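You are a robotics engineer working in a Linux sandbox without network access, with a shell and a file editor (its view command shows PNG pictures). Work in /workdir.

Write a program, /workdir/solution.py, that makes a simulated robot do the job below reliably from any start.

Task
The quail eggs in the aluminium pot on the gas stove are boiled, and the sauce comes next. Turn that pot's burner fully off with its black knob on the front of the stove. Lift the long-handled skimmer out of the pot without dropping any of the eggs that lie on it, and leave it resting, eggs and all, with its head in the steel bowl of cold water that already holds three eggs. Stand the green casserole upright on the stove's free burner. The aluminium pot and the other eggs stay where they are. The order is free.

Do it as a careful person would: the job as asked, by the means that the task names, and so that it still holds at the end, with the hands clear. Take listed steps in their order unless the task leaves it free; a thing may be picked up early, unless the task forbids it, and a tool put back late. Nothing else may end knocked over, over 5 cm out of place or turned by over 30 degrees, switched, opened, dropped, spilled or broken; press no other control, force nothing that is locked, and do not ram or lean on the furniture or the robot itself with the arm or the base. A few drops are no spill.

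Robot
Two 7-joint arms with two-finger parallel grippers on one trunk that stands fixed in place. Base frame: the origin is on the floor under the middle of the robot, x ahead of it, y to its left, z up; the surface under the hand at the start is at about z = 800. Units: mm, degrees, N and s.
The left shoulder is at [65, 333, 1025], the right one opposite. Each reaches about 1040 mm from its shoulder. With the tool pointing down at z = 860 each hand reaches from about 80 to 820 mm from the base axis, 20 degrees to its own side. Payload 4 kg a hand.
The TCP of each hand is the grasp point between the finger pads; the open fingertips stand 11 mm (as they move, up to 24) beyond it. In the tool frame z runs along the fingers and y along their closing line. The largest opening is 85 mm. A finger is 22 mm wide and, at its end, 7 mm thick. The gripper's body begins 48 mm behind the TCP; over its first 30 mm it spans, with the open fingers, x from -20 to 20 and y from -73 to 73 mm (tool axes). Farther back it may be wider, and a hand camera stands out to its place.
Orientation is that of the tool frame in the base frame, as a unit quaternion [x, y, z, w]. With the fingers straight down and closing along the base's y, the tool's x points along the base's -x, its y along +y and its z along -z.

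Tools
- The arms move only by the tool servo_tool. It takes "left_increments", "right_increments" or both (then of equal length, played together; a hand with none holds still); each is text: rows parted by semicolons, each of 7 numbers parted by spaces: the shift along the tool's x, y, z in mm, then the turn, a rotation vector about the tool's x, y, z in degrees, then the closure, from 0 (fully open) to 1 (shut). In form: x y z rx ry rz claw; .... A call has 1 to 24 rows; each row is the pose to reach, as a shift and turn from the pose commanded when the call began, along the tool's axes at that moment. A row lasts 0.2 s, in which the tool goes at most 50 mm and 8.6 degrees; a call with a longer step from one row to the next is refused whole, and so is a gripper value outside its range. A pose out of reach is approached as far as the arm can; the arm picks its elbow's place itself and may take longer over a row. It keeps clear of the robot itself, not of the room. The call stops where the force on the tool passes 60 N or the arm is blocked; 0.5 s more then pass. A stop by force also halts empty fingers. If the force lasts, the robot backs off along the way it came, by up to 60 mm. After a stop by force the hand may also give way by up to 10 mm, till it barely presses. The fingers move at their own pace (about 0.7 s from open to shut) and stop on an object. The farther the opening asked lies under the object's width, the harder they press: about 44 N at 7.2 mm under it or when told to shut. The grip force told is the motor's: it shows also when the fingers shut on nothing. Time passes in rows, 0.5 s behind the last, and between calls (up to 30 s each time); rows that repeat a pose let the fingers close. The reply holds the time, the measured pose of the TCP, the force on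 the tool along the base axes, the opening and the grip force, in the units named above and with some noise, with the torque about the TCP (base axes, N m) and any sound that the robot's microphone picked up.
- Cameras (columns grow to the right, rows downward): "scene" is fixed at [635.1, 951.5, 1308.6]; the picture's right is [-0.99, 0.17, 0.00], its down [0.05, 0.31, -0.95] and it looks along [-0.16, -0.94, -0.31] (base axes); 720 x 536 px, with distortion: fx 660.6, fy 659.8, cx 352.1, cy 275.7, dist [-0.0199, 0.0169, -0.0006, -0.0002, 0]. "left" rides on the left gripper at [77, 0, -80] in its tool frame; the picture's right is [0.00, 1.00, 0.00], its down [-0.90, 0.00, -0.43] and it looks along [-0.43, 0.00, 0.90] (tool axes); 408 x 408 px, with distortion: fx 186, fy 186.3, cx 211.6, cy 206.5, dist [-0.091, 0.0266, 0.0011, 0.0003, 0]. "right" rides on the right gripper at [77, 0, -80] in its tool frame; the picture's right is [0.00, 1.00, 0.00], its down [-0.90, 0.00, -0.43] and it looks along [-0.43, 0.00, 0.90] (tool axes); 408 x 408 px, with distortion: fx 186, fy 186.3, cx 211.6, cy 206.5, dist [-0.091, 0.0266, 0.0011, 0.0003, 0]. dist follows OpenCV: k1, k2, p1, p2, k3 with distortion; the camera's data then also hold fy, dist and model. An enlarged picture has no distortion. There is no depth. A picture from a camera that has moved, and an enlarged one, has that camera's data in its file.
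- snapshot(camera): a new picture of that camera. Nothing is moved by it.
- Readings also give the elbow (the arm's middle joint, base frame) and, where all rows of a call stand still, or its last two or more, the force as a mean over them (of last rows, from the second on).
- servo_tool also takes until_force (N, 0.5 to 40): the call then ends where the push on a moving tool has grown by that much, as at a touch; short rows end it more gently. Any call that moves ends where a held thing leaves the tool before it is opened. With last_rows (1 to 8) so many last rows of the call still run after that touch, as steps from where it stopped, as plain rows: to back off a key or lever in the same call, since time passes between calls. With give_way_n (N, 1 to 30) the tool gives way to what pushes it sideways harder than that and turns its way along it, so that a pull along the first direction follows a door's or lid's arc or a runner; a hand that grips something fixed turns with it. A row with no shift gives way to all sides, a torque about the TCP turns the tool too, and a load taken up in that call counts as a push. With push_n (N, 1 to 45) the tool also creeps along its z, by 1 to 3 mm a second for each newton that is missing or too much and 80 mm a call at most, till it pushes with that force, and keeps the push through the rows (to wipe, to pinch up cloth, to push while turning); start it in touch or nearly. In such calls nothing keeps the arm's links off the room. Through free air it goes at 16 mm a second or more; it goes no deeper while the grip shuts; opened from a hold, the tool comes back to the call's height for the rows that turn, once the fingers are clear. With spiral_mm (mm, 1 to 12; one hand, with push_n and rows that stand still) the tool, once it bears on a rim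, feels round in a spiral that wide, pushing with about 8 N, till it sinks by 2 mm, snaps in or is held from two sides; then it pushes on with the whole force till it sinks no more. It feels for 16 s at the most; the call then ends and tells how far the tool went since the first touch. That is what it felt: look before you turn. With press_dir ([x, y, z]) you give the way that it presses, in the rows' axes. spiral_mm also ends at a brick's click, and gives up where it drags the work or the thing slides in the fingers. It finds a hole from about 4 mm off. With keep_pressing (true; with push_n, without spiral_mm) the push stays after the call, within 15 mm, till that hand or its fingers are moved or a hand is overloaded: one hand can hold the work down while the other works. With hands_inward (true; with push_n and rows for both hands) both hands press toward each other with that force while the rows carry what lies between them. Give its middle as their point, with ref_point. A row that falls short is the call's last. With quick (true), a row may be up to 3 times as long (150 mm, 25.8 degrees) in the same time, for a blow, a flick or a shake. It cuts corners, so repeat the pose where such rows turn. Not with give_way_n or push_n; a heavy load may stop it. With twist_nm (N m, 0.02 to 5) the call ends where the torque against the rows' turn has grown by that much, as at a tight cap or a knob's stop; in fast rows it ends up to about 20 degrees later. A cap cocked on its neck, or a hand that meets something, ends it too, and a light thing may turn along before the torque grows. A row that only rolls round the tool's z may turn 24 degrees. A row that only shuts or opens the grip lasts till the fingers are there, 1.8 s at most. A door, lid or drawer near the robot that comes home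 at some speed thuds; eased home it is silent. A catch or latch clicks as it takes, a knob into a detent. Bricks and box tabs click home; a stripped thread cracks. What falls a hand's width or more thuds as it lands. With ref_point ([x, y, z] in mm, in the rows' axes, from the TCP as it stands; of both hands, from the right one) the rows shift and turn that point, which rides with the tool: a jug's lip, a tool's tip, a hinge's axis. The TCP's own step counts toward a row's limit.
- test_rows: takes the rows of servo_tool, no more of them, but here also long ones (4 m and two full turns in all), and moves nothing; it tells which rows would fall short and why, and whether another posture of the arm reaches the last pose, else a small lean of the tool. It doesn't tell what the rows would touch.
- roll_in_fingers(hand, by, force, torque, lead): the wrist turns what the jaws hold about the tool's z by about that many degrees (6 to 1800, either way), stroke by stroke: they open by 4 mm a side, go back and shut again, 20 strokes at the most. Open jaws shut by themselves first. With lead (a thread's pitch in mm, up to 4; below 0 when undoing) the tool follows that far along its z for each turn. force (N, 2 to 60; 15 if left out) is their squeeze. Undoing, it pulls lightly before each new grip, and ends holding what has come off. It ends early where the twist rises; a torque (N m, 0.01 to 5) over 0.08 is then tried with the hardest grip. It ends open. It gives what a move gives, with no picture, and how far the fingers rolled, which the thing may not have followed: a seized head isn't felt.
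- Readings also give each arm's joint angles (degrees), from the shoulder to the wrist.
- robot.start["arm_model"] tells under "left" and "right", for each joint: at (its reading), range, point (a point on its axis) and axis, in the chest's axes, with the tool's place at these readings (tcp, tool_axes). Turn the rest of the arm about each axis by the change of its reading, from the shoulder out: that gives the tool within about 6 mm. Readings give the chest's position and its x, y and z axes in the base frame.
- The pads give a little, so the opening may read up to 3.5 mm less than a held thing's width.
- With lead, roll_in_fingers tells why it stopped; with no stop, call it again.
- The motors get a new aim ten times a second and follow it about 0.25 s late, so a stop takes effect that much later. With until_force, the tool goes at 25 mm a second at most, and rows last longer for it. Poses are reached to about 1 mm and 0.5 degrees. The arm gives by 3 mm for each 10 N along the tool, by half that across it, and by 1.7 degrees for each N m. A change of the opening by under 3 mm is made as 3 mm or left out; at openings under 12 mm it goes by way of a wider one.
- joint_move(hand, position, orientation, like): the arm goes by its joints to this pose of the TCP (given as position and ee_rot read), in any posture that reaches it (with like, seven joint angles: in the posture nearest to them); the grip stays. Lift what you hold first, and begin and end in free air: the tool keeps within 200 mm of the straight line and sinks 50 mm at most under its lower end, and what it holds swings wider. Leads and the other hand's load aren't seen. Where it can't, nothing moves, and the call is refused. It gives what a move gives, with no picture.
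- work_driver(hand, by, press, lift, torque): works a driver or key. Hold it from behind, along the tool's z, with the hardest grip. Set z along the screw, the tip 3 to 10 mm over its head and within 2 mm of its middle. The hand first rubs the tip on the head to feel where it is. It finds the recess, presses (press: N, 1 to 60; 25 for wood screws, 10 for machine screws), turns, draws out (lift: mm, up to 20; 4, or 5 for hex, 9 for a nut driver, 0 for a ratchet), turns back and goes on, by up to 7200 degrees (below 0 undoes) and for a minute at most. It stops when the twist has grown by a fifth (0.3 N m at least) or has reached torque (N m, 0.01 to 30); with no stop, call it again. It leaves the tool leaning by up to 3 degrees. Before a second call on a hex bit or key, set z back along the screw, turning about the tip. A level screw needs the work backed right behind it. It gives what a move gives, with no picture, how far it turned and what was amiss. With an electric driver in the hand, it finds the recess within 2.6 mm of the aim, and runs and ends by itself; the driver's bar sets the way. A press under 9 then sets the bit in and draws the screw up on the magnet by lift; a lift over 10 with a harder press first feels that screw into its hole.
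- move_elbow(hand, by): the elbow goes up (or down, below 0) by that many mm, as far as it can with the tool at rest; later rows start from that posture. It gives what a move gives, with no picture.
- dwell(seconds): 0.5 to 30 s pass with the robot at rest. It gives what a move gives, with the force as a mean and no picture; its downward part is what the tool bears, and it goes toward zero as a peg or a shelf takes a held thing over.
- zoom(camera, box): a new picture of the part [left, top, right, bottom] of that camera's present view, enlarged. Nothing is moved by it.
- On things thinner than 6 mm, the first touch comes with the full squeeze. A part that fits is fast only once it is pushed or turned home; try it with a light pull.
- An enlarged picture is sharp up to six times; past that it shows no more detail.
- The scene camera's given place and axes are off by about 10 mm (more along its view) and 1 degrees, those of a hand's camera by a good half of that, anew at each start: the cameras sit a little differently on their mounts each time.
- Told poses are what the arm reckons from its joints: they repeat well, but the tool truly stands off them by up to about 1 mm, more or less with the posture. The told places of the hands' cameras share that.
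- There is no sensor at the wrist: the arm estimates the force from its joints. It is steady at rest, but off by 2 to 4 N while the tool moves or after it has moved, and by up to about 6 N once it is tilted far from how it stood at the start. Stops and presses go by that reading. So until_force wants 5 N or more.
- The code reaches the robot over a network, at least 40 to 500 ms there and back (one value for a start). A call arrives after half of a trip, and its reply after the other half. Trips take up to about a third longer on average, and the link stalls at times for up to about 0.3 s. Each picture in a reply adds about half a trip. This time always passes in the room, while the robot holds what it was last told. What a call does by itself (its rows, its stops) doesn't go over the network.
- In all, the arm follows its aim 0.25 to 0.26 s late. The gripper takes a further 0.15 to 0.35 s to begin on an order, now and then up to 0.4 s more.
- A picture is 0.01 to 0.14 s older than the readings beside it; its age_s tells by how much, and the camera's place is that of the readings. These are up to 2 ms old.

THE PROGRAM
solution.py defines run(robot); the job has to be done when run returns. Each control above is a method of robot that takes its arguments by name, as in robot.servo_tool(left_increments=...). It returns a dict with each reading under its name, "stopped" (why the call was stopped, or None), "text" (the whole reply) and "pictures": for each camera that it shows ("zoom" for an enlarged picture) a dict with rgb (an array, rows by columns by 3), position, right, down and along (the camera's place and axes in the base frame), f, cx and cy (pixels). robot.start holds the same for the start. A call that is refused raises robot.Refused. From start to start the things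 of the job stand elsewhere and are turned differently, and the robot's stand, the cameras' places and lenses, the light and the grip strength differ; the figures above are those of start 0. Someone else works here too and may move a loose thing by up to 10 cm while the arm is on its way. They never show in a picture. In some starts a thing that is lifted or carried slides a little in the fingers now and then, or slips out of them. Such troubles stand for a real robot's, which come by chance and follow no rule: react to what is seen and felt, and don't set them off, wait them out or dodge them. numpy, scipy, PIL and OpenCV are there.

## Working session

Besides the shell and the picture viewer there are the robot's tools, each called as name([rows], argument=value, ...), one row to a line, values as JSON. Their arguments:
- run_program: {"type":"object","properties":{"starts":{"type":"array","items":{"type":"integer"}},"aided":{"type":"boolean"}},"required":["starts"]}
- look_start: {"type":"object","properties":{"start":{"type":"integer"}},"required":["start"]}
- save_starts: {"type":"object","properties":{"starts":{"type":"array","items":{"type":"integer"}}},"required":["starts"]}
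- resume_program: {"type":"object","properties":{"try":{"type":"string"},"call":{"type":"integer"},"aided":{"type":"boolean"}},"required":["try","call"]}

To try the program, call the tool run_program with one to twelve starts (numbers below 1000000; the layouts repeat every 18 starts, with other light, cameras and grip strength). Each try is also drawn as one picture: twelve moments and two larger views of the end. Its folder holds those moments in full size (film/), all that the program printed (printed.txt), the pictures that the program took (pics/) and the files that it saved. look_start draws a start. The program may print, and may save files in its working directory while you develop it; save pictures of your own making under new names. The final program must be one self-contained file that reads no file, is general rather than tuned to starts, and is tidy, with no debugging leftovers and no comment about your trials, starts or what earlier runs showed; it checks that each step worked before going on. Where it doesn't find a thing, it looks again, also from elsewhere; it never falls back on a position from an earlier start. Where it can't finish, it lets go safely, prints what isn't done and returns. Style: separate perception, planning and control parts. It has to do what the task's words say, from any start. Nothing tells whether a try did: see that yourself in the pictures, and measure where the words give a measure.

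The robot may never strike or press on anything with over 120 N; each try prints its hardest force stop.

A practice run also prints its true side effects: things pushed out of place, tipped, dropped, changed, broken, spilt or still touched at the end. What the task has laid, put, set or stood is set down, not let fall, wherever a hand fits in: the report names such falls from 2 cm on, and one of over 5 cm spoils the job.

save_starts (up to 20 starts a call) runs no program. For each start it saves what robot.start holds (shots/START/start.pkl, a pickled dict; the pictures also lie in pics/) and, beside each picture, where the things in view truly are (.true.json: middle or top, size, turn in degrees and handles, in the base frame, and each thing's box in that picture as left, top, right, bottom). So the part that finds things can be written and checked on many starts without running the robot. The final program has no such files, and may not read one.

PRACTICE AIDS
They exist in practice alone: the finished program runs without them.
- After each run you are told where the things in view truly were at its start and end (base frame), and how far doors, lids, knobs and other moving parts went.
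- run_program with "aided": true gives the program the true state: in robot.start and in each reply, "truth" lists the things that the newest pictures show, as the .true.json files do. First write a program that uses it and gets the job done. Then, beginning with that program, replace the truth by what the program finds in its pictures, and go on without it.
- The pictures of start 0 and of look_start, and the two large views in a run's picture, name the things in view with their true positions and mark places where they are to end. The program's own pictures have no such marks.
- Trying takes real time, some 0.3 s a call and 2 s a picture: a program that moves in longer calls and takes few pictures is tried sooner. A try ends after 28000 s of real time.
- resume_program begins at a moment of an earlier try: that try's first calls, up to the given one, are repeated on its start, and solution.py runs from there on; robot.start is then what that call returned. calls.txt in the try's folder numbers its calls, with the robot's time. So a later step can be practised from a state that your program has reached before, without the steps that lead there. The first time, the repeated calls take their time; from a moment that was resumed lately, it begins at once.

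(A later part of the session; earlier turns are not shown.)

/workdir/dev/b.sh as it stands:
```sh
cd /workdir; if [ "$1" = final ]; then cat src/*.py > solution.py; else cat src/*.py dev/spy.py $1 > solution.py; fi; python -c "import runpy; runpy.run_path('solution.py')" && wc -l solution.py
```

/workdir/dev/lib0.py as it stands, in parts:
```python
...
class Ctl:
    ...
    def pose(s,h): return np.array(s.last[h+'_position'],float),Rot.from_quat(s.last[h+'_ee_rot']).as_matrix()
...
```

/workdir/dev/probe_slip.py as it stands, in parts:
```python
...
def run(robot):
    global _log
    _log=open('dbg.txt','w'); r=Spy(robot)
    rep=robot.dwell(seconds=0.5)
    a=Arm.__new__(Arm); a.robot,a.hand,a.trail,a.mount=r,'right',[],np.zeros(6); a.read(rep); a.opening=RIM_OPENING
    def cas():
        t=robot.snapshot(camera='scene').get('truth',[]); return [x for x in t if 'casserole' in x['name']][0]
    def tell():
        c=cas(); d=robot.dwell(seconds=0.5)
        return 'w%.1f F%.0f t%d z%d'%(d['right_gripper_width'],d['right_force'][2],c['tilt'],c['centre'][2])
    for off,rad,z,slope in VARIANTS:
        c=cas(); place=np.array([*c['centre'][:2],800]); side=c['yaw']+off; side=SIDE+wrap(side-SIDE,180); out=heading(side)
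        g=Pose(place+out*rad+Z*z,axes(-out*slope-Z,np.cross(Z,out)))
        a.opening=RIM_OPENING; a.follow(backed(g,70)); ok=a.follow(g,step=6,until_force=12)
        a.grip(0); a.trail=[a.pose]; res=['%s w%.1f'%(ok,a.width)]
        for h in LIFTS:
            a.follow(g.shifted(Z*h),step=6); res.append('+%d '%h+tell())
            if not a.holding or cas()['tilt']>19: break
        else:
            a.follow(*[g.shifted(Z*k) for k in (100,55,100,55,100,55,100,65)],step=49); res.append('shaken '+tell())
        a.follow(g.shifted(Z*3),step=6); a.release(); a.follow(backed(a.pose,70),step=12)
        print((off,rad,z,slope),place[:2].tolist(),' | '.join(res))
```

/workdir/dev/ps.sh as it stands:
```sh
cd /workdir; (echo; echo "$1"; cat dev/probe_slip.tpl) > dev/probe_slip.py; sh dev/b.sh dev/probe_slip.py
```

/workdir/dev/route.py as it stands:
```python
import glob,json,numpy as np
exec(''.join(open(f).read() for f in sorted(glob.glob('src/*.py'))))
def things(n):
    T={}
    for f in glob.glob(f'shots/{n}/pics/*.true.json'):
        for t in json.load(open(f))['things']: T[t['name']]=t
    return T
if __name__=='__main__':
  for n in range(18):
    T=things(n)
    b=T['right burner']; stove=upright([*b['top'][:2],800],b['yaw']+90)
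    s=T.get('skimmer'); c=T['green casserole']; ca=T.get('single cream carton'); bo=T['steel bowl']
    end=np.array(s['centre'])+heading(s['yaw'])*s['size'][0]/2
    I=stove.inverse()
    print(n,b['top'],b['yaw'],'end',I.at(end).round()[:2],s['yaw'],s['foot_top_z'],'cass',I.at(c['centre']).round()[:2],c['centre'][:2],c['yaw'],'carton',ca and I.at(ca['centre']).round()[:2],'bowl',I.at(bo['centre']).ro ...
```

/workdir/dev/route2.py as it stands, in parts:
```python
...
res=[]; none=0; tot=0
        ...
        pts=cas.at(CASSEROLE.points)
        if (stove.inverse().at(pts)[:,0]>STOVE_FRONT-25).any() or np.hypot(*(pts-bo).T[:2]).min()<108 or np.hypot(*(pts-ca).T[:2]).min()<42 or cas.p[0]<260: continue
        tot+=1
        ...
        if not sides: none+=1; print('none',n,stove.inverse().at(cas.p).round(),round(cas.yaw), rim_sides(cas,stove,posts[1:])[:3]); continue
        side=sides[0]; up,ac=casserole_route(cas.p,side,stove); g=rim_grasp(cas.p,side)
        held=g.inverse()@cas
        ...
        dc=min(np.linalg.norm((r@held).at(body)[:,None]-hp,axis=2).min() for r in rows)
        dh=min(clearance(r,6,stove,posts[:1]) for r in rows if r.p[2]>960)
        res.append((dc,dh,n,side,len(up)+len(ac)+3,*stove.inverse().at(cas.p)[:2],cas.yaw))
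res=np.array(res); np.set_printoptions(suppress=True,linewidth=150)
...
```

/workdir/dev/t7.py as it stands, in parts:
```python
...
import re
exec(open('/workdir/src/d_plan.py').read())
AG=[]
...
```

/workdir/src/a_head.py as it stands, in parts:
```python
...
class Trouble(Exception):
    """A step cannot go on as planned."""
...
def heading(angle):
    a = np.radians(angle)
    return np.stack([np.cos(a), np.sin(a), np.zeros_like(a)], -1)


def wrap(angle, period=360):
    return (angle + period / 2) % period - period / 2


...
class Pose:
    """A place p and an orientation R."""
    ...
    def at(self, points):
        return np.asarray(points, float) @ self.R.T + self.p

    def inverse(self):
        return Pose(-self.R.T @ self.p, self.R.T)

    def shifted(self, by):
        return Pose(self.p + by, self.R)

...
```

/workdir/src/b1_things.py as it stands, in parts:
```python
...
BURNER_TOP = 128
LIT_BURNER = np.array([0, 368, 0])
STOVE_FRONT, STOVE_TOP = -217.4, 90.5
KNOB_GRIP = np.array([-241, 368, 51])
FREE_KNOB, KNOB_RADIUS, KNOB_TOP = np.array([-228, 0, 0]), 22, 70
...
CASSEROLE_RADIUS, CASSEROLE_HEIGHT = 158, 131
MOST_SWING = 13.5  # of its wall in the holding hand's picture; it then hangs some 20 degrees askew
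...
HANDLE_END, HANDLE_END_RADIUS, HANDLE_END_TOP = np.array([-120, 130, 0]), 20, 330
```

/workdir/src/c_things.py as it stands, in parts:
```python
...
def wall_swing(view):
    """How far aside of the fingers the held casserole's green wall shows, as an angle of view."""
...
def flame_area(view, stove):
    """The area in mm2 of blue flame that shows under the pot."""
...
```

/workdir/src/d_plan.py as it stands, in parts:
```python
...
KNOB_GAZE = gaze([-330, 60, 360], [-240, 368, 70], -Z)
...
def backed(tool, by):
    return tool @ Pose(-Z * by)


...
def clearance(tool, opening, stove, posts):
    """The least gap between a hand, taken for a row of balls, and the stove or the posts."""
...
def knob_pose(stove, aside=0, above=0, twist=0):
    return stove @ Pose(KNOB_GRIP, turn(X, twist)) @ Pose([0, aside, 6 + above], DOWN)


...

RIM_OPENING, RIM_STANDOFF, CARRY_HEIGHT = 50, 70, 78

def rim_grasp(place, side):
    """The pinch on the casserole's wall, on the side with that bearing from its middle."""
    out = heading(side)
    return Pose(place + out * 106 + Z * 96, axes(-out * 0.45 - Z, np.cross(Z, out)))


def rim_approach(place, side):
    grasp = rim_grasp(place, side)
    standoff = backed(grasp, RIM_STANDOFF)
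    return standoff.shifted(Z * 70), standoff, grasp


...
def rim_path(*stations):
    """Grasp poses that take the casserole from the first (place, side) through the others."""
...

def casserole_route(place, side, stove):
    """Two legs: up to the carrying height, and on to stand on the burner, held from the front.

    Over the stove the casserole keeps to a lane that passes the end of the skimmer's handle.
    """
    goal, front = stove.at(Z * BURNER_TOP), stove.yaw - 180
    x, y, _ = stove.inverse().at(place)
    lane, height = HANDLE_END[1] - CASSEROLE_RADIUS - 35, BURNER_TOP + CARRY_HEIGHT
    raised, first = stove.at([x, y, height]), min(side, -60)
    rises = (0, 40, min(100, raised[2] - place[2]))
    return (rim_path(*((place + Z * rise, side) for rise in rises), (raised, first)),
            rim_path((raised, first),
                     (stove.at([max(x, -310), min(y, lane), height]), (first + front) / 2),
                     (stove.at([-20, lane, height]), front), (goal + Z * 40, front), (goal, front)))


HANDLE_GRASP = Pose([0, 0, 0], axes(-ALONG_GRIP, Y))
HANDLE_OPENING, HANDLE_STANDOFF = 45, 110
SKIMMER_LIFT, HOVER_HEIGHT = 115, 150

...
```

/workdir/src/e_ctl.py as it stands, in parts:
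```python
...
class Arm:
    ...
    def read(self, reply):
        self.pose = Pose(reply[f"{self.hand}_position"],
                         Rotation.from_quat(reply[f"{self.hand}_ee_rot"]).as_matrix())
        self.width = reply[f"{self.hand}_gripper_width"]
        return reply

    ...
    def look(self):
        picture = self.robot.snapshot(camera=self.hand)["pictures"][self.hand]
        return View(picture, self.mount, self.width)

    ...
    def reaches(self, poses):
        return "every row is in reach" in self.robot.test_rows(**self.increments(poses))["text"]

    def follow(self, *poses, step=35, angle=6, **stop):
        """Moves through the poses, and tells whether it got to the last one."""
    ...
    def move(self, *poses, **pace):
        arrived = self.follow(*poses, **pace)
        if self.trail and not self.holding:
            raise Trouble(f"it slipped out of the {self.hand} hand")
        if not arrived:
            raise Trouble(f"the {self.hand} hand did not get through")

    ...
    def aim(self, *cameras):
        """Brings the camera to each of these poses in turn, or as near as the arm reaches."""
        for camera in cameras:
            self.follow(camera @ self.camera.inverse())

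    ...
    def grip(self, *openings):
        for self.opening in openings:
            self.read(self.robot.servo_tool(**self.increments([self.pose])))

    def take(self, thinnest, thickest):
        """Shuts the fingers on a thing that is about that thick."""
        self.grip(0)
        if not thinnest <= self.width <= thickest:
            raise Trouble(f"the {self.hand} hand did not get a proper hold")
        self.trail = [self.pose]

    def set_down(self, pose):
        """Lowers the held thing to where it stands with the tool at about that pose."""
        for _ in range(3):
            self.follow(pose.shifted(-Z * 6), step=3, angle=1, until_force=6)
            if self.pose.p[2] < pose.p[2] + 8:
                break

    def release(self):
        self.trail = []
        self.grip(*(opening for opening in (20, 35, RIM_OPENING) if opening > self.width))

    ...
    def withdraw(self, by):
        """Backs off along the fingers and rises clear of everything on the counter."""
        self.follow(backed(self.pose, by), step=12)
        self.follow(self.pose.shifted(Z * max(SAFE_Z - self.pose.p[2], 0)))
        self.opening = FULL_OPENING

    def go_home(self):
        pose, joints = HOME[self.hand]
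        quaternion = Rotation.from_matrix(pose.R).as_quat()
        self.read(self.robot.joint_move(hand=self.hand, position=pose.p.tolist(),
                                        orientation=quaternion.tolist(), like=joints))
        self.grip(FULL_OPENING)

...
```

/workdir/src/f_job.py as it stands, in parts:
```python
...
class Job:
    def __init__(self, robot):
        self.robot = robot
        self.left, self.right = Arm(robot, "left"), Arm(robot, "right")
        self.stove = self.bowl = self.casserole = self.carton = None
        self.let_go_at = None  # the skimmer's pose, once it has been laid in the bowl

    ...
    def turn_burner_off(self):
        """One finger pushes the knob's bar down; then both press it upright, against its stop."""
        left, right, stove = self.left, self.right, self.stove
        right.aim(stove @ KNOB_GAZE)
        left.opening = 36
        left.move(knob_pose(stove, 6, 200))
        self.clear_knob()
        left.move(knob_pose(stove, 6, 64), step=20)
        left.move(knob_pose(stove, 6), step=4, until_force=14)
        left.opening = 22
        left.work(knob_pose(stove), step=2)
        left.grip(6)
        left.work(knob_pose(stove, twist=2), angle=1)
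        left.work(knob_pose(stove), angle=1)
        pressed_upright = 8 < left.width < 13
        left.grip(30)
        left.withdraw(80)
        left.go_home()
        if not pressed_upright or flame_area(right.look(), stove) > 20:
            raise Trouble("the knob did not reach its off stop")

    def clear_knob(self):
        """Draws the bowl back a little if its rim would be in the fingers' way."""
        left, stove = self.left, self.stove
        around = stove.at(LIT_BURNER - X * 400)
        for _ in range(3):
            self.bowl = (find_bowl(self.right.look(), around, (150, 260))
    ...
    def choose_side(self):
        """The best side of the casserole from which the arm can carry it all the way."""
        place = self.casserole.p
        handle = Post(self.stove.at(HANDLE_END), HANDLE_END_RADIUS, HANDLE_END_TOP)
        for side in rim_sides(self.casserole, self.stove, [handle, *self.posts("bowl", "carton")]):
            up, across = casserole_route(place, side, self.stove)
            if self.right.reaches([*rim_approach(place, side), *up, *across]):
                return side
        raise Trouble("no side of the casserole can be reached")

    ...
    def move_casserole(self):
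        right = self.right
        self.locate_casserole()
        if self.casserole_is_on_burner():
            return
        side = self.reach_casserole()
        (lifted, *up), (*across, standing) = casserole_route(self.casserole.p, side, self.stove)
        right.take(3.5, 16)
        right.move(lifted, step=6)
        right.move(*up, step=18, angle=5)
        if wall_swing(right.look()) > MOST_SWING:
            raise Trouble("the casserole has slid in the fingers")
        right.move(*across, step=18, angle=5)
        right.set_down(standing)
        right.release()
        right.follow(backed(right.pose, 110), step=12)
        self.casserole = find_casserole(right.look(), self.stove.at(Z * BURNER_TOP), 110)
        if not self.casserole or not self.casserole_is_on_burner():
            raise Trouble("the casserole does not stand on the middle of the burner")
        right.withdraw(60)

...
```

```bash
cd /workdir && python3 - <<'EOF'
import re
def sub(f,a,b):
    s=open(f).read(); assert s.count(a)==1,(f,a); open(f,'w').write(s.replace(a,b))
sub('src/b1_things.py','KNOB_GRIP = np.array([-241, 368, 51])','KNOB_GRIP = np.array([-244, 368, 51])')
sub('src/d_plan.py','RIM_OPENING, RIM_STANDOFF, CARRY_HEIGHT = 50, 70, 78','RIM_OPENING, RIM_STANDOFF, CARRY_HEIGHT = 50, 93, 99')
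sub('src/d_plan.py','''    """The pinch on the casserole's wall, on the side with that bearing from its middle."""
    out = heading(side)
    return Pose(place + out * 106 + Z * 96,''','''    """A deep pinch on the casserole's wall, on the side with that bearing from its middle."""
    out = heading(side)
    return Pose(place + out * 100.5 + Z * 75,''')
s=open('src/d_plan.py').read()
a=s.index('def casserole_route'); b=s.index('HANDLE_GRASP = ')
s=s[:a]+'''def casserole_route(place, side, stove):
    """Four legs: off the counter, up, across, and down to stand on the burner.

    The hand swings round to the front, and keeps to a lane that passes the skimmer's handle.
    """
    goal, front = stove.at(Z * BURNER_TOP), stove.yaw - 180
    x, y, z = stove.inverse().at(place)
    lane, height = HANDLE_END[1] - CASSEROLE_RADIUS - 35, BURNER_TOP + CARRY_HEIGHT
    lifted = (place + Z * 70, side)
    free = (place + Z * min(120, height - z), side)
    raised = (stove.at([x, y, height]), min(side, -60))
    in_lane = (stove.at([max(x, -310), min(y, lane), height]), (raised[1] + front) / 2)
    beside = (stove.at([-20, lane, height]), front)
    return [rim_path((place, side), lifted), rim_path(lifted, free, raised),
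            rim_path(raised, in_lane, beside),
            rim_path(beside, (goal + Z * 50, front), (goal, front))]


'''+s[b:]
open('src/d_plan.py','w').write(s)
sub('src/f_job.py','''            up, across = casserole_route(place, side, self.stove)
            if self.right.reaches([*rim_approach(place, side), *up, *across]):
''','''            route = sum(casserole_route(place, side, self.stove), [])
            if self.right.reaches([*rim_approach(place, side), *route]):
''')
sub('src/f_job.py','''        (lifted, *up), (*across, standing) = casserole_route(self.casserole.p, side, self.stove)
        right.take(3.5, 16)
        right.move(lifted, step=6)
        right.move(*up, step=18, angle=5)
        if wall_swing(right.look()) > MOST_SWING:
            raise Trouble("the casserole has slid in the fingers")
        right.move(*across, step=18, angle=5)
        right.set_down(standing)
        right.release()
        right.follow(backed(right.pose, 110), step=12)
''','''        *legs, (over, standing) = casserole_route(self.casserole.p, side, self.stove)
        right.take(3.5, 16)
        for leg, step in zip(legs, (6, 14, 14)):
            right.move(*leg, step=step, angle=4)
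            if wall_swing(right.look()) > MOST_SWING:
                raise Trouble("the casserole has slid in the fingers")
        right.move(over, step=5, until_force=15)
        right.set_down(standing)
        right.release()
        right.follow(backed(right.pose, RIM_STANDOFF + 40), step=12)
''')
sub('src/f_job.py','''        self.let_go_at = None ''','''        self.knob_error = 0  # how much farther back than it was seen the knob is felt to lie
        self.let_go_at = None ''')
sub('src/f_job.py','''        left, right, stove = self.left, self.right, self.stove
        right.aim(stove @ KNOB_GAZE)
        left.opening = 36
        left.move(knob_pose(stove, 6, 200))
        self.clear_knob()
        left.move(knob_pose(stove, 6, 64), step=20)
        left.move(knob_pose(stove, 6), step=4, until_force=14)
''','''        left, right, stove = self.left, self.right, self.stove @ Pose(X * self.knob_error)
        right.aim(stove @ KNOB_GAZE)
        left.opening = 36
        left.move(knob_pose(stove, 6, 200))
        self.clear_knob(stove)
        left.move(knob_pose(stove, 6, 64), step=20)
        if not left.follow(knob_pose(stove, 6), step=4, until_force=14):
            self.knob_error -= 5
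            raise Trouble("the fingers did not get down beside the knob's bar")
''')
sub('src/f_job.py','''        pressed_upright = 8 < left.width < 13
        left.grip(30)
        left.withdraw(80)
        left.go_home()
        if not pressed_upright or flame_area(right.look(), stove) > 20:
            raise Trouble("the knob did not reach its off stop")

    def clear_knob(self):
        """Draws the bowl back a little if its rim would be in the fingers' way."""
        left, stove = self.left, self.stove
        around = stove.at(LIT_BURNER - X * 400)
''','''        pinched = left.width
        left.grip(30)
        left.withdraw(80)
        left.go_home()
        if pinched < 8:
            self.knob_error += 5
            raise Trouble("the fingers missed the knob's bar")
        if pinched > 13 or flame_area(right.look(), self.stove) > 20:
            raise Trouble("the knob did not reach its off stop")

    def clear_knob(self, stove):
        """Draws the bowl back a little if its rim would be in the fingers' way."""
        left, around = self.left, stove.at(LIT_BURNER - X * 400)
''')
sub('dev/route2.py','up,ac=casserole_route(cas.p,side,stove);','up,ac=sum(casserole_route(cas.p,side,stove),[]),[];')
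sub('dev/route2.py','if r.p[2]>960','if r.p[2]>940')
sub('dev/route2.py',"res.append((dc,dh,n,side,","room=min(clearance(p,50,stove,posts) for p in rim_approach(cas.p,side)); k==0 and print(n,side,round(abs(wrap(side-cas.yaw,180))),round(room),len(sides),end=' | ')\n        res.append((dc,dh,n,side,")
EOF
awk 'length>100{print FILENAME": "FNR}' src/*.py; python3 dev/route2.py
```

```text
0 -20 90 25 27 | 2 -85 82 91 22 | 3 10 87 20 31 | 4 -35 55 18 26 | 5 10 90 41 33 | 6 -80 80 25 23 | 7 20 79 27 22 | 8 -35 55 18 26 | 9 -35 55 18 26 | 10 -90 89 83 22 | 11 10 88 35 32 | 12 20 88 45 33 | 13 -35 55 18 26 | 14 0 89 21 22 | 15 25 68 18 27 | 16 0 88 29 29 | 17 20 90 34 34 | 504 0 rows max 23.0
[[  25.   63.    4.  -45.   16. -366.  -28.  -92.]
 [  25.   63.   15.  -45.   16. -371.   34.   87.]
 [  26.   63.    8.  -45.   16. -371.  -18.  -95.]
 [  26.   63.   15.  -45.   16. -381.   73.   83.]
 [  26.   63.   16.  -50.   16. -466. -241.   79.]
 [  26.   63.   13.  -45.   16. -364.  -17.  -98.]
 [  26.   63.    3.  -40.   17. -373.  -30.  -93.]
 [  27.   63.    4.  -35.   17. -385.  -52.  -90.]]
[[  49.   28.   15.   45.   22. -364.   63.   97.]
 [  49.   30.   12.   50.   22. -363.   53.  105.]
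 [  50.   34.   15.   45.   22. -370.   59.   95.]
 [  49.   35.   17.   45.   22. -371.   56.  -79.]
 [  48.   36.   17.   45.   22. -370.   44.  -72.]
 [  48.   37.   12.   40.   21. -378.   94.  106.]
 [  49.   39.   13.   50.   22. -362.   16.  -78.]
 [  50.   40.    4.   45.   22. -360.  -27.  -89.]]
```

```bash
cd /workdir && python3 - <<'EOF'
def sub(f,a,b):
    s=open(f).read(); assert s.count(a)==1,(f,a); open(f,'w').write(s.replace(a,b))
sub('src/d_plan.py','''    return [rim_path((place, side), lifted), rim_path(lifted, free, raised),
            rim_path(raised, in_lane, beside),
            rim_path(beside, (goal + Z * 50, front), (goal, front))]
''','''    over = (goal + stove.R @ [0, -12, 45], front)
    return [rim_path((place, side), lifted), rim_path(lifted, free, raised),
            rim_path(raised, in_lane, beside), rim_path(beside, over, (goal, front))]
''')
sub('dev/route2.py','STOVE_FRONT-25','STOVE_FRONT-10')
s=open('dev/probe_slip.tpl').read()
s=s.replace("return 'w%.1f F%.0f t%d z%d'%(d['right_gripper_width'],d['right_force'][2],c['tilt'],c['centre'][2])","return 'w%.1f t%d S%.1f'%(d['right_gripper_width'],c['tilt'],wall_swing(a.look()))")
s=s.replace("a.opening=RIM_OPENING\n    def cas","a.opening=RIM_OPENING; a.lens=None\n    def cas")
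s=s.replace("res.append('shaken '+tell())","res.append('shaken '+tell())\n            for h in (25,45):\n                a.follow(g.shifted(Z*h),step=6); a.grip(22); a.grip(0); res.append('slid '+tell())\n                if not a.holding: break\n                a.follow(g.shifted(Z*(h+25)),step=6); res.append(tell())")
open('dev/probe_slip.tpl','w').write(s)
EOF
python3 dev/route2.py | cut -c1-420 | head -8; sh dev/ps.sh "SIDE=0;LIFTS=(70,);VARIANTS=[(90,100.5,75,0.45),(50,100.5,75,0.45),(130,100.5,75,0.45),(110,100.5,78,0.45)]"
```

```text
0 -20 90 25 27 | 1 -100 80 20 17 | 2 -85 82 91 22 | 3 10 87 20 31 | 4 -35 55 18 26 | 5 10 90 41 33 | 6 -80 80 25 23 | 7 20 79 27 22 | 8 -35 55 18 26 | 9 -35 55 18 26 | 10 -90 89 83 22 | 11 10 88 35 32 | 12 20 88 45 33 | 13 -35 55 18 26 | 14 0 89 21 22 | 15 25 68 18 27 | 16 0 88 29 29 | 17 20 90 34 34 | 546 0 rows max 23.0
[[  35.   63.    9.  -50.   16. -357.    5. -101.]
 [  35.   63.   16.  -50.   16. -466. -241.   79.]
 [  35.   63.    8.  -45.   16. -371.  -18.  -95.]
 [  35.   63.   15.  -45.   16. -381.   73.   83.]
 [  35.   63.   15.  -45.   16. -371.   34.   87.]
 [  36.   63.    3.  -40.   17. -373.  -30.  -93.]
 [  36.   63.    4.  -45.   16. -366.  -28.  -92.]
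1219 solution.py
```

resume_program(try="runs/043_start512007", call=39, aided=true)

```text
start 512007: the program ran to its end; ended at 245 s after 153 calls; force stops 0; side effects: none; picture: runs/050_start512007/film.png
truly, at the start (base frame, mm): left burner knob middle [539.0, 150.0, 851.0], turned to 100.0 degrees (shut 0.0, open 160.0); skimmer middle [735.0, 63.0, 1042.0], turned -121.0 degrees; steel bowl middle [321.0, 250.0, 843.0], turned 10.0 degrees; green casserole middle [365.0, -107.0, 865.0], turned 93.0 degrees; right burner top [765.0, -218.0, 928.0], turned -90.0 degrees; right burner knob middle [539.0, -218.0, 851.0], turned to 0.0 degrees (shut 0.0, open 160.0); lid middle [510.0, -450.0, 931.0], turned -100.0 degrees; single cream carton middle [510.0, -450.0, 866.0], turned -100.0 degrees; burner cap middle [765.0, -218.0, 908.0], turned -90.0 degrees; pan support middle [772.0, -228.0, 910.0], turned -54.0 degrees; gas stove middle [736.0, -40.0, 855.0], turned -90.0 degrees
truly, at the end (base frame, mm): left burner knob middle [539.0, 150.0, 851.0], turned to 0.0 degrees (shut 0.0, open 160.0); skimmer middle [735.0, 63.0, 1042.0], turned -121.0 degrees; steel bowl middle [321.0, 250.0, 843.0], turned 10.0 degrees; green casserole middle [338.0, -110.0, 865.0], turned 94.0 degrees; right burner knob middle [539.0, -218.0, 851.0], turned to 0.0 degrees (shut 0.0, open 160.0); gas stove middle [736.0, -40.0, 855.0], turned -90.0 degrees; burner cap middle [765.0, -218.0, 908.0], turned -90.0 degrees; pan support middle [772.0, -228.0, 910.0], turned -54.0 degrees; burner cap middle [765.0, 150.0, 908.0], turned -90.0 degrees; pan support middle [765.0, 137.0, 910.0], turned -90.0 degrees; aluminium pot middle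 [765.0, 150.0, 984.0], turned -90.0 degrees; quail egg middle [772.0, 146.0, 975.0], turned 122.0 degrees; quail egg middle [758.0, 172.0, 981.0], turned 59.0 degrees; quail egg middle [795.0, 127.0, 979.0], turned -162.0 degrees; quail egg middle [787.0, 170.0, 975.0], turned -60.0 degrees; lid middle [510.0, -450.0, 931.0], turned -100.0 degrees
truly, parts that move: left burner knob turns from 0 (shut) to 160 (open) degrees: 100 at the start, 0 to 100 on the way, 0 at the end; right burner knob turns from 0 (shut) to 160 (open) degrees: 0 at the start, 0 to 0 on the way, 0 at the end
(90, 100.5, 75, 0.45) [365.0, -107.0] True w8.1 | +70 w8.1 t5 S0.1 | shaken w7.2 t6 S0.1 | slid w6.4 t0 S2.9 | w9.9 t9 S6.8 | slid w4.9 t1 S4.7 | w3.2 t10 S7.4
(50, 100.5, 75, 0.45) [358.0, -106.0] True w8.1 | +70 w8.1 t6 S0.1 | shaken w8.7 t4 S0.7 | slid w6.7 t0 S3.5 | w9.9 t9 S6.5 | slid w6.4 t4 S5.7 | w8.1 t13 S8.1
(130, 100.5, 75, 0.45) [353.0, -104.0] True w8.4 | +70 w8.4 t5 S1.7 | shaken w8.7 t4 S2.0 | slid w6.7 t0 S4.4 | w10.7 t10 S7.5 | slid w6.4 t4 S6.2 | w8.1 t13 S8.4
(110, 100.5, 78, 0.45) [347.0, -107.0] True w7.5 | +70 w7.5 t6 S0.4 | shaken w7.5 t5 S1.0 | slid w6.1 t0 S3.8 | w9.3 t9 S7.4 | slid w4.3 t3 S5.6 | w5.5 t12 S8.4
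```

```bash
cd /workdir && grep -n -A3 test_rows runs/035_start65/calls.txt | head; grep -m1 rim_sides runs/035_start65/dbg.txt; python3 - <<'EOF'
s=open('dev/probe_slip.tpl').read()
a=s.index("\n            for h in (25,45)"); b=s.index("\n        a.follow(g.shifted(Z*3)")
s=s[:a]+s[b:]
s=s.replace("'w%.1f t%d S%.1f'%(d['right_gripper_width'],c['tilt'],","'w%.1f g%d t%d z%d S%.1f'%(d['right_gripper_width'],d['right_grasp_force'],c['tilt'],c['centre'][2]-865-(a.pose.p[2]-g.p[2]),")
open('dev/probe_slip.tpl','w').write(s)
EOF
sh dev/ps.sh "SIDE=0;LIFTS=(70,);VARIANTS=[(90,100.5,75,0.45),(90,100.5,75,0.38),(90,100.5,75,0.32),(90,100,72,0.38),(90,101,78,0.38),(60,100.5,75,0.38)]"
```

```text
44:44 89.4 s test_rows
45-45 93.3 s servo_tool
46-46 93.5 s snapshot
47-47 98.8 s servo_tool
   > rim_sides [10, 15, 5, 20, 0, 25] [] 0.0s
1215 solution.py
```

resume_program(try="runs/035_start65", call=46, aided=true)

```text
start 65: the program ran to its end; ended at 256 s after 109 calls; force stops 0; side effects: none; picture: runs/051_start65/film.png
truly, at the start (base frame, mm): left burner knob middle [539.0, 250.0, 851.0], turned to 100.0 degrees (shut 0.0, open 160.0); skimmer middle [735.0, 163.0, 1042.0], turned -121.0 degrees; steel bowl middle [418.0, 305.0, 843.0], turned -7.0 degrees; green casserole middle [316.0, -153.0, 865.0], turned 102.0 degrees; right burner top [765.0, -118.0, 928.0], turned -90.0 degrees; right burner knob middle [539.0, -118.0, 851.0], turned to 0.0 degrees (shut 0.0, open 160.0); lid middle [510.0, -350.0, 931.0], turned -100.0 degrees; quail egg middle [758.0, 272.0, 981.0], turned 59.0 degrees; aluminium pot middle [765.0, 250.0, 984.0], turned -90.0 degrees
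truly, at the end (base frame, mm): left burner knob middle [539.0, 250.0, 851.0], turned to 0.0 degrees (shut 0.0, open 160.0); skimmer middle [735.0, 163.0, 1042.0], turned -121.0 degrees; steel bowl middle [402.0, 308.0, 843.0], turned -8.0 degrees; green casserole middle [302.0, -157.0, 865.0], turned 104.0 degrees; right burner top [765.0, -118.0, 928.0], turned -90.0 degrees; right burner knob middle [539.0, -118.0, 851.0], turned to 0.0 degrees (shut 0.0, open 160.0); lid middle [510.0, -350.0, 931.0], turned -100.0 degrees; single cream carton middle [510.0, -350.0, 866.0], turned -100.0 degrees; burner cap middle [765.0, -118.0, 908.0], turned -90.0 degrees; pan support middle [772.0, -128.0, 910.0], turned -54.0 degrees; wooden spatula middle [710.0, -350.0, 806.0], turned -2.0 degrees; gas stove middle [736.0, 60.0, 855.0], turned -90.0 degrees; quail egg middle [758.0, 272.0, 981.0], turned 59.0 degrees; quail egg middle [777.0, 298.0, 985.0], turned 59.0 degrees
truly, parts that move: left burner knob turns from 0 (shut) to 160 (open) degrees: 100 at the start, -0 to 100 on the way, 0 at the end; right burner knob turns from 0 (shut) to 160 (open) degrees: 0 at the start, 0 to 0 on the way, 0 at the end
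(90, 100.5, 75, 0.45) [316.0, -153.0] True w5.3 | +70 w5.3 g41 t9 z16 S-2.3 | shaken w5.3 g41 t9 z14 S-2.3
(90, 100.5, 75, 0.38) [311.0, -154.0] True w4.8 | +70 w4.8 g41 t6 z11 S-2.3 | shaken w4.8 g41 t6 z9 S-2.3
(90, 100.5, 75, 0.32) [309.0, -156.0] True w4.8 | +70 w4.8 g41 t3 z6 S-2.3 | shaken w4.8 g41 t2 z4 S-2.3
(90, 100, 72, 0.38) [308.0, -156.0] True w4.8 | +70 w4.8 g41 t7 z11 S-2.6 | shaken w4.8 g41 t6 z10 S-2.6
(90, 101, 78, 0.38) [306.0, -157.0] True w5.3 | +70 w5.3 g41 t6 z10 S-2.0 | shaken w5.3 g41 t5 z9 S-2.0
(60, 100.5, 75, 0.38) [304.0, -158.0] True w7.2 | +70 w7.2 g43 t6 z10 S-2.6 | shaken w7.2 g43 t5 z9 S-2.6
```

resume_program(try="runs/043_start148813", call=39, aided=true)

```text
start 148813: the program ran to its end; ended at 221 s after 109 calls; force stops 1, the hardest at 66 N; side effects: none; picture: runs/052_start148813/film.png
truly, at the start (base frame, mm): left burner knob middle [539.0, 200.0, 851.0], turned to 100.0 degrees (shut 0.0, open 160.0); skimmer middle [735.0, 113.0, 1042.0], turned -121.0 degrees; steel bowl middle [348.0, 197.0, 843.0], turned 123.0 degrees; green casserole middle [318.0, -358.0, 865.0], turned -81.0 degrees; right burner top [765.0, -168.0, 928.0], turned -90.0 degrees; right burner knob middle [539.0, -168.0, 851.0], turned to 0.0 degrees (shut 0.0, open 160.0); lid middle [510.0, -400.0, 931.0], turned -100.0 degrees; single cream carton middle [510.0, -400.0, 866.0], turned -100.0 degrees
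truly, at the end (base frame, mm): left burner knob middle [539.0, 200.0, 851.0], turned to 0.0 degrees (shut 0.0, open 160.0); skimmer middle [735.0, 113.0, 1042.0], turned -121.0 degrees; steel bowl middle [348.0, 197.0, 843.0], turned 123.0 degrees; green casserole middle [319.0, -357.0, 865.0], turned -81.0 degrees; right burner top [765.0, -168.0, 928.0], turned -90.0 degrees; lid middle [510.0, -400.0, 931.0], turned -100.0 degrees; single cream carton middle [510.0, -400.0, 866.0], turned -100.0 degrees; right burner knob middle [539.0, -168.0, 851.0], turned to 0.0 degrees (shut 0.0, open 160.0); wooden spatula middle [710.0, -400.0, 806.0], turned -2.0 degrees; burner cap middle [765.0, -168.0, 908.0], turned -90.0 degrees; pan support middle [772.0, -178.0, 910.0], turned -54.0 degrees
truly, parts that move: left burner knob turns from 0 (shut) to 160 (open) degrees: 100 at the start, 0 to 100 on the way, 0 at the end; right burner knob turns from 0 (shut) to 160 (open) degrees: 0 at the start, 0 to 0 on the way, 0 at the end
(90, 100.5, 75, 0.45) [318.0, -358.0] True w9.2 | +70 w10.3 g19 t1 z3 S3.5 | shaken w14.0 g19 t5 z-13 S5.9
(90, 100.5, 75, 0.38) [318.0, -358.0] True w7.1 | +70 w9.7 g19 t1 z-1 S3.5 | shaken w13.6 g19 t8 z-17 S5.6
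(90, 100.5, 75, 0.32) [318.0, -357.0] True w5.3 | +70 w9.2 g19 t4 z-7 S3.2 | shaken w12.9 g19 t10 z-21 S5.3
(90, 100, 72, 0.38) [319.0, -359.0] True w7.1 | +70 w11.5 g17 t3 z-4 S3.5 | shaken w14.0 g18 t10 z-23 S5.6
(90, 101, 78, 0.38) [318.0, -359.0] True w6.9 | +70 w10.3 g19 t3 z-4 S4.1 | shaken w12.9 g19 t7 z-15 S5.6
(60, 100.5, 75, 0.38) [319.0, -359.0] False w8.5 | +70 w5.5 g19 t9 z-57 S7.4 | shaken w6.0 g19 t8 z-58 S6.6
```

```bash
cd /workdir && sed -i 's/axes(-out \* 0.45 - Z/axes(-out * 0.36 - Z/' src/d_plan.py && sed -i 's/^MOST_SWING = .*/MOST_SWING = 9.5  # of its wall in the holding hand'"'"'s picture; it then hangs some 17 degrees askew/' src/b1_things.py && sed -i 's/right.take(3.5, 16)/right.take(3, 16)/' src/f_job.py && grep -n "0.36\|MOST_SWING" src/*.py && python3 dev/route2.py | cut -c1-420 | sed -n '1,3p;10,11p' && sh dev/b.sh
```

```text
src/b1_things.py:19:MOST_SWING = 9.5  # of its wall in the holding hand's picture; it then hangs some 17 degrees askew
src/d_plan.py:84:    tips = Pose(bowl.p + way * 78 + Z * (BOWL_HEIGHT - 20), axes(way * 0.36 - Z, np.cross(Z, way)))
src/d_plan.py:95:    return Pose(place + out * 100.5 + Z * 75, axes(-out * 0.36 - Z, np.cross(Z, out)))
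src/f_job.py:166:            if wall_swing(right.look()) > MOST_SWING:
0 -20 90 30 27 | 1 -100 80 22 20 | 2 -85 82 96 22 | 3 10 87 24 31 | 4 -30 60 17 29 | 5 10 90 45 33 | 6 -75 75 28 23 | 7 15 84 21 22 | 8 -30 60 17 29 | 9 -30 60 17 29 | 10 -90 89 89 22 | 11 10 88 41 32 | 12 20 88 51 33 | 13 -30 60 17 29 | 14 0 89 25 22 | 15 20 73 20 30 | 16 0 88 35 30 | 17 20 90 40 34 | 546 0 rows max 23.0
[[  35.   61.    9.  -50.   16. -357.    5. -101.]
 [  35.   61.   15.  -40.   17. -371.   34.   87.]
[[  48.   36.   17.   50.   22. -356.   55.  -72.]
 [  49.   40.   15.   45.   22. -364.   63.   97.]
1190 solution.py
```

run_program(starts=[148813,512007,412,68,271828])

```text
start 148813: the program ran to its end; ended at 192 s after 95 calls; force stops 0; side effects: none; picture: runs/053_start148813/film.png
truly, at the start (base frame, mm): left burner knob middle [539.0, 200.0, 851.0], turned to 100.0 degrees (shut 0.0, open 160.0); skimmer middle [735.0, 113.0, 1042.0], turned -121.0 degrees; steel bowl middle [348.0, 197.0, 843.0], turned 123.0 degrees; green casserole middle [318.0, -358.0, 865.0], turned -81.0 degrees; right burner top [765.0, -168.0, 928.0], turned -90.0 degrees; right burner knob middle [539.0, -168.0, 851.0], turned to 0.0 degrees (shut 0.0, open 160.0); lid middle [510.0, -400.0, 931.0], turned -100.0 degrees; single cream carton middle [510.0, -400.0, 866.0], turned -100.0 degrees
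truly, at the end (base frame, mm): left burner knob middle [539.0, 200.0, 851.0], turned to 0.0 degrees (shut 0.0, open 160.0); skimmer middle [359.0, 95.0, 897.0], turned -85.0 degrees; steel bowl middle [348.0, 197.0, 843.0], turned 123.0 degrees; green casserole middle [764.0, -173.0, 993.0], turned 78.0 degrees; right burner knob middle [539.0, -168.0, 851.0], turned to 0.0 degrees (shut 0.0, open 160.0); lid middle [510.0, -400.0, 931.0], turned -100.0 degrees; quail egg middle [370.0, 241.0, 857.0], turned -6.0 degrees; quail egg middle [341.0, 247.0, 857.0], turned 70.0 degrees; quail egg middle [315.0, 236.0, 861.0], turned 80.0 degrees; quail egg middle [380.0, 218.0, 852.0], turned 150.0 degrees; quail egg middle [337.0, 218.0, 849.0], turned -22.0 degrees; single cream carton middle [510.0, -400.0, 866.0], turned -100.0 degrees; quail egg middle [313.0, 205.0, 854.0], turned 92.0 degrees; quail egg middle [368.0, 191.0, 848.0], turned -123.0 degrees; quail egg middle [338.0, 192.0, 845.0], turned 155.0 degrees
truly, parts that move: left burner knob turns from 0 (shut) to 160 (open) degrees: 100 at the start, -0 to 100 on the way, 0 at the end; right burner knob turns from 0 (shut) to 160 (open) degrees: 0 at the start, 0 to 0 on the way, 0 at the end
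Done: turning the burner off.
Done: standing the casserole on the free burner.
Done: laying the skimmer in the bowl.

start 512007: the program ran to its end; ended at 206 s after 112 calls; force stops 0; side effects: none; picture: runs/053_start512007/film.png
truly, at the start (base frame, mm): left burner knob middle [539.0, 150.0, 851.0], turned to 100.0 degrees (shut 0.0, open 160.0); skimmer middle [735.0, 63.0, 1042.0], turned -121.0 degrees; steel bowl middle [321.0, 250.0, 843.0], turned 10.0 degrees; green casserole middle [365.0, -107.0, 865.0], turned 93.0 degrees; right burner top [765.0, -218.0, 928.0], turned -90.0 degrees; right burner knob middle [539.0, -218.0, 851.0], turned to 0.0 degrees (shut 0.0, open 160.0); lid middle [510.0, -450.0, 931.0], turned -100.0 degrees; single cream carton middle [510.0, -450.0, 866.0], turned -100.0 degrees; burner cap middle [765.0, -218.0, 908.0], turned -90.0 degrees; pan support middle [772.0, -228.0, 910.0], turned -54.0 degrees; gas stove middle [736.0, -40.0, 855.0], turned -90.0 degrees
truly, at the end (base frame, mm): left burner knob middle [539.0, 150.0, 851.0], turned to 0.0 degrees (shut 0.0, open 160.0); skimmer middle [333.0, 159.0, 893.0], turned -80.0 degrees; steel bowl middle [321.0, 250.0, 843.0], turned 10.0 degrees; green casserole middle [765.0, -220.0, 993.0], turned 96.0 degrees; quail egg middle [331.0, 307.0, 857.0], turned 1.0 degrees; quail egg middle [302.0, 310.0, 856.0], turned 82.0 degrees; quail egg middle [342.0, 284.0, 852.0], turned 149.0 degrees; quail egg middle [278.0, 297.0, 860.0], turned 87.0 degrees; right burner knob middle [539.0, -218.0, 851.0], turned to 0.0 degrees (shut 0.0, open 160.0); quail egg middle [301.0, 281.0, 849.0], turned -7.0 degrees; quail egg middle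 [332.0, 256.0, 847.0], turned -119.0 degrees; quail egg middle [276.0, 265.0, 853.0], turned 99.0 degrees; quail egg middle [302.0, 255.0, 844.0], turned 161.0 degrees
truly, parts that move: left burner knob turns from 0 (shut) to 160 (open) degrees: 100 at the start, 0 to 100 on the way, 0 at the end; right burner knob turns from 0 (shut) to 160 (open) degrees: 0 at the start, 0 to 0 on the way, 0 at the end
Done: turning the burner off.
Done: standing the casserole on the free burner.
Done: laying the skimmer in the bowl.

start 412: the program ran to its end; ended at 191 s after 95 calls; force stops 0; side effects: none; picture: runs/053_start412/film.png
truly, at the start (base frame, mm): left burner knob middle [539.0, 200.0, 851.0], turned to 100.0 degrees (shut 0.0, open 160.0); skimmer middle [735.0, 113.0, 1042.0], turned -121.0 degrees; steel bowl middle [315.0, 22.0, 843.0], turned 55.0 degrees; green casserole middle [299.0, -312.0, 865.0], turned 92.0 degrees; right burner top [765.0, -168.0, 928.0], turned -90.0 degrees; right burner knob middle [539.0, -168.0, 851.0], turned to 0.0 degrees (shut 0.0, open 160.0); lid middle [510.0, -400.0, 931.0], turned -100.0 degrees; single cream carton middle [510.0, -400.0, 866.0], turned -100.0 degrees
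truly, at the end (base frame, mm): left burner knob middle [539.0, 200.0, 851.0], turned to 0.0 degrees (shut 0.0, open 160.0); skimmer middle [321.0, -82.0, 898.0], turned -86.0 degrees; steel bowl middle [315.0, 22.0, 843.0], turned 55.0 degrees; green casserole middle [767.0, -173.0, 993.0], turned -90.0 degrees; lid middle [510.0, -400.0, 931.0], turned -100.0 degrees; single cream carton middle [510.0, -400.0, 866.0], turned -100.0 degrees; right burner knob middle [539.0, -168.0, 851.0], turned to 0.0 degrees (shut 0.0, open 160.0)
truly, parts that move: left burner knob turns from 0 (shut) to 160 (open) degrees: 100 at the start, 0 to 100 on the way, 0 at the end; right burner knob turns from 0 (shut) to 160 (open) degrees: 0 at the start, 0 to 0 on the way, 0 at the end; top counter unit drawer slides from 0 (shut) to 475 (open) mm: 0 at the start, 0 to 0 on the way, 0 at the end; second counter unit drawer slides from 0 (shut) to 475 (open) mm: 0 at the start, 0 to 0 on the way, 0 at the end
Done: turning the burner off.
Done: standing the casserole on the free burner.
Done: laying the skimmer in the bowl.

start 68: the program ran to its end; ended at 190 s after 94 calls; force stops 0; side effects: none; picture: runs/053_start68/film.png
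truly, at the start (base frame, mm): left burner knob middle [539.0, 250.0, 851.0], turned to 100.0 degrees (shut 0.0, open 160.0); skimmer middle [735.0, 163.0, 1042.0], turned -121.0 degrees; steel bowl middle [314.0, 266.0, 843.0], turned 138.0 degrees; green casserole middle [332.0, -255.0, 865.0], turned 89.0 degrees; right burner top [765.0, -118.0, 928.0], turned -90.0 degrees; right burner knob middle [539.0, -118.0, 851.0], turned to 0.0 degrees (shut 0.0, open 160.0); lid middle [510.0, -350.0, 931.0], turned -100.0 degrees; quail egg middle [758.0, 272.0, 981.0], turned 59.0 degrees; aluminium pot middle [765.0, 250.0, 984.0], turned -90.0 degrees; quail egg middle [772.0, 246.0, 975.0], turned 122.0 degrees; quail egg middle [777.0, 297.0, 985.0], turned 59.0 degrees; single cream carton middle [510.0, -350.0, 866.0], turned -100.0 degrees; quail egg middle [787.0, 270.0, 975.0], turned -60.0 degrees; quail egg middle [795.0, 227.0, 979.0], turned -162.0 degrees; pan support middle [765.0, 237.0, 910.0], turned -90.0 degrees
truly, at the end (base frame, mm): left burner knob middle [539.0, 250.0, 851.0], turned to 0.0 degrees (shut 0.0, open 160.0); skimmer middle [329.0, 162.0, 899.0], turned -84.0 degrees; steel bowl middle [314.0, 266.0, 843.0], turned 138.0 degrees; green casserole middle [764.0, -119.0, 993.0], turned -90.0 degrees; quail egg middle [337.0, 309.0, 855.0], turned -2.0 degrees; right burner knob middle [539.0, -118.0, 851.0], turned to 0.0 degrees (shut 0.0, open 160.0); quail egg middle [308.0, 313.0, 855.0], turned 79.0 degrees; quail egg middle [346.0, 285.0, 850.0], turned 150.0 degrees; quail egg middle [283.0, 303.0, 860.0], turned 82.0 degrees; quail egg middle [304.0, 284.0, 849.0], turned -14.0 degrees; lid middle [510.0, -350.0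, 931.0], turned -100.0 degrees; quail egg middle [334.0, 258.0, 847.0], turned -124.0 degrees; quail egg middle [279.0, 271.0, 855.0], turned 94.0 degrees; quail egg middle [304.0, 258.0, 845.0], turned 157.0 degrees
truly, parts that move: left burner knob turns from 0 (shut) to 160 (open) degrees: 100 at the start, 0 to 100 on the way, 0 at the end; right burner knob turns from 0 (shut) to 160 (open) degrees: 0 at the start, 0 to 0 on the way, 0 at the end
Done: turning the burner off.
Done: standing the casserole on the free burner.
Done: laying the skimmer in the bowl.

start 271828: the program ran to its end; ended at 253 s after 122 calls; force stops 0; side effects: none; picture: runs/053_start271828/film.png
truly, at the start (base frame, mm): left burner knob middle [589.0, 150.0, 851.0], turned to 100.0 degrees (shut 0.0, open 160.0); skimmer middle [785.0, 63.0, 1042.0], turned -121.0 degrees; steel bowl middle [422.0, 190.0, 843.0], turned 108.0 degrees; green casserole middle [412.0, -176.0, 865.0], turned 179.0 degrees; right burner top [815.0, -218.0, 928.0], turned -90.0 degrees; right burner knob middle [589.0, -218.0, 851.0], turned to 0.0 degrees (shut 0.0, open 160.0)
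truly, at the end (base frame, mm): left burner knob middle [589.0, 150.0, 851.0], turned to 0.0 degrees (shut 0.0, open 160.0); skimmer middle [416.0, 87.0, 897.0], turned -91.0 degrees; steel bowl middle [422.0, 190.0, 843.0], turned 108.0 degrees; green casserole middle [814.0, -224.0, 993.0], turned 91.0 degrees; right burner knob middle [589.0, -218.0, 851.0], turned to 0.0 degrees (shut 0.0, open 160.0); quail egg middle [419.0, 240.0, 856.0], turned 69.0 degrees; quail egg middle [392.0, 232.0, 859.0], turned 74.0 degrees; quail egg middle [447.0, 231.0, 859.0], turned -12.0 degrees; lid middle [560.0, -450.0, 931.0], turned -100.0 degrees; quail egg middle [412.0, 212.0, 849.0], turned -24.0 degrees; quail egg middle [454.0, 207.0, 854.0], turned 137.0 degrees; quail egg middle [385.0, 202.0, 852.0], turned 86.0 degrees; quail egg middle [439.0, 181.0, 849.0], turned -130.0 degrees; quail egg middle [409.0, 186.0, 845.0], turned 149.0 degrees
truly, parts that move: left burner knob turns from 0 (shut) to 160 (open) degrees: 100 at the start, -0 to 100 on the way, 0 at the end; right burner knob turns from 0 (shut) to 160 (open) degrees: 0 at the start, 0 to 0 on the way, 0 at the end; top counter unit drawer slides from 0 (shut) to 475 (open) mm: 0 at the start, 0 to 0 on the way, 0 at the end
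Done: turning the burner off.
Letting go and backing off: the casserole does not stand on the middle of the burner.
Done: standing the casserole on the free burner.
Done: laying the skimmer in the bowl.
```

```bash
cd /workdir && for r in runs/053_*; do echo $r $(grep "> wall_swing" $r/dbg.txt | awk '{print $3}'); done; awk '/rim_sides/{c++} c==1' runs/053_start271828/dbg.txt | grep -v TEXT | sed 's/ J \[[^]]*\]//' | cut -c1-120 | head -34;  awk '/rim_sides/{c++} c>=1' runs/053_start512007/dbg.txt | grep -v TEXT | sed 's/ J \[[^]]*\]//' | cut -c1-120 | grep -n "STOP\|find_\|confirm\|rim_\|TROUB" | head -30
```

```text
runs/053_start148813 3.2 3.2 4.7
runs/053_start271828 0.4 0.4 0.1
runs/053_start412 1.7 1.3 1.3
runs/053_start512007 -0.5 -0.5 -0.8
runs/053_start68 -3.8 -4.2 -3.4
   > rim_sides [-90, -85, -80, -95, -75, -100] [] 0.0s
37 test_rows right hand would fall short: row 1, 2, 3, 4, 5, 6, 7, 8, 9, 10, 11, 12, 13, 14 (row 1: joint 6, 7 at its en
38 test_rows every row is in reach
39 servo r t 73.1 [423.8, -259.4, 1064.4] F [-0.1, 2.2, 1.5] w 50.5 0  
40 servo r t 75.5 [425.0, -308.7, 963.6] F [-0.2, 0.9, 1.6] w 50.5 0  
41 snapshot {'camera': 'right'}
   > find_casserole P([447.1, -119.2, 801.0] y-3 t0) [0.78, 0.67, 0.52] 1.3s
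42 servo r t 78.4 [424.7, -308.8, 1034.6] F [-0.6, 2.1, 1.5] w 50.5 0  
1:   > rim_sides [20, 15, 10, 25, -15, -20] [] 0.0s
5:   > find_casserole P([399.8, -58.3, 800.7] y93 t0) [0.96, 0.96, 0.55] 1.5s
7:   > rim_sides [-190, -185, -180, -175, -170, -165] [] 0.0s
20:   > find_casserole P([413.5, -36.7, 800.2] y91 t0) [0.92, 0.92, 0.47] 1.3s
22:   > rim_sides [-185, -190, -180, -175, -170, -165] [] 0.0s
27:   > find_casserole P([413.2, -35.0, 799.9] y92 t0) [0.97, 0.97, 0.68] 1.4s
47:   > find_casserole P([764.8, -218.5, 927.9] y96 t0) [0.89, 0.89, 0.47] 1.3s
52:   > find_bowl P([315.3, 266.6, 802.7] y-0 t0) [0.99, 0.99, 0.99] 0.8s
55:   > find_bowl P([315.1, 266.0, 801.6] y-0 t0) [0.93, 0.93, 0.93] 0.4s
63:   > find_skimmer_in_pot P([662.4, -57.3, 1103.7] y-120 t3) [0.84, 0.83, 0.55] 1.1s
67:   > refind_skimmer P([664.5, -58.1, 1103.7] y-119 t4) [0.84, 0.79, 0.72] 0.1s
74:   > find_bowl P([315.2, 265.8, 801.8] y0 t0) [0.94, 0.94, 0.93] 0.3s
78:   > confirm_bowl P([315.2, 266.0, 801.9] y0 t0) [0.94] 0.0s
81:   > confirm_bowl P([314.1, 264.8, 798.8] y0 t1) [0.83] 0.0s
82:   > find_head [312.2, 278.5, 946.7] [0.9, 0.9, 0.89] 0.4s
87:   > confirm_bowl P([315.3, 266.1, 802.2] y0 t0) [0.93] 0.0s
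90:   > confirm_bowl P([315.3, 266.2, 802.0] y-0 t0) [0.93] 0.0s
97:   > find_laid_skimmer P([351.1, 42.6, 929.1] y-79 t10) [0.9] 1.0s
```

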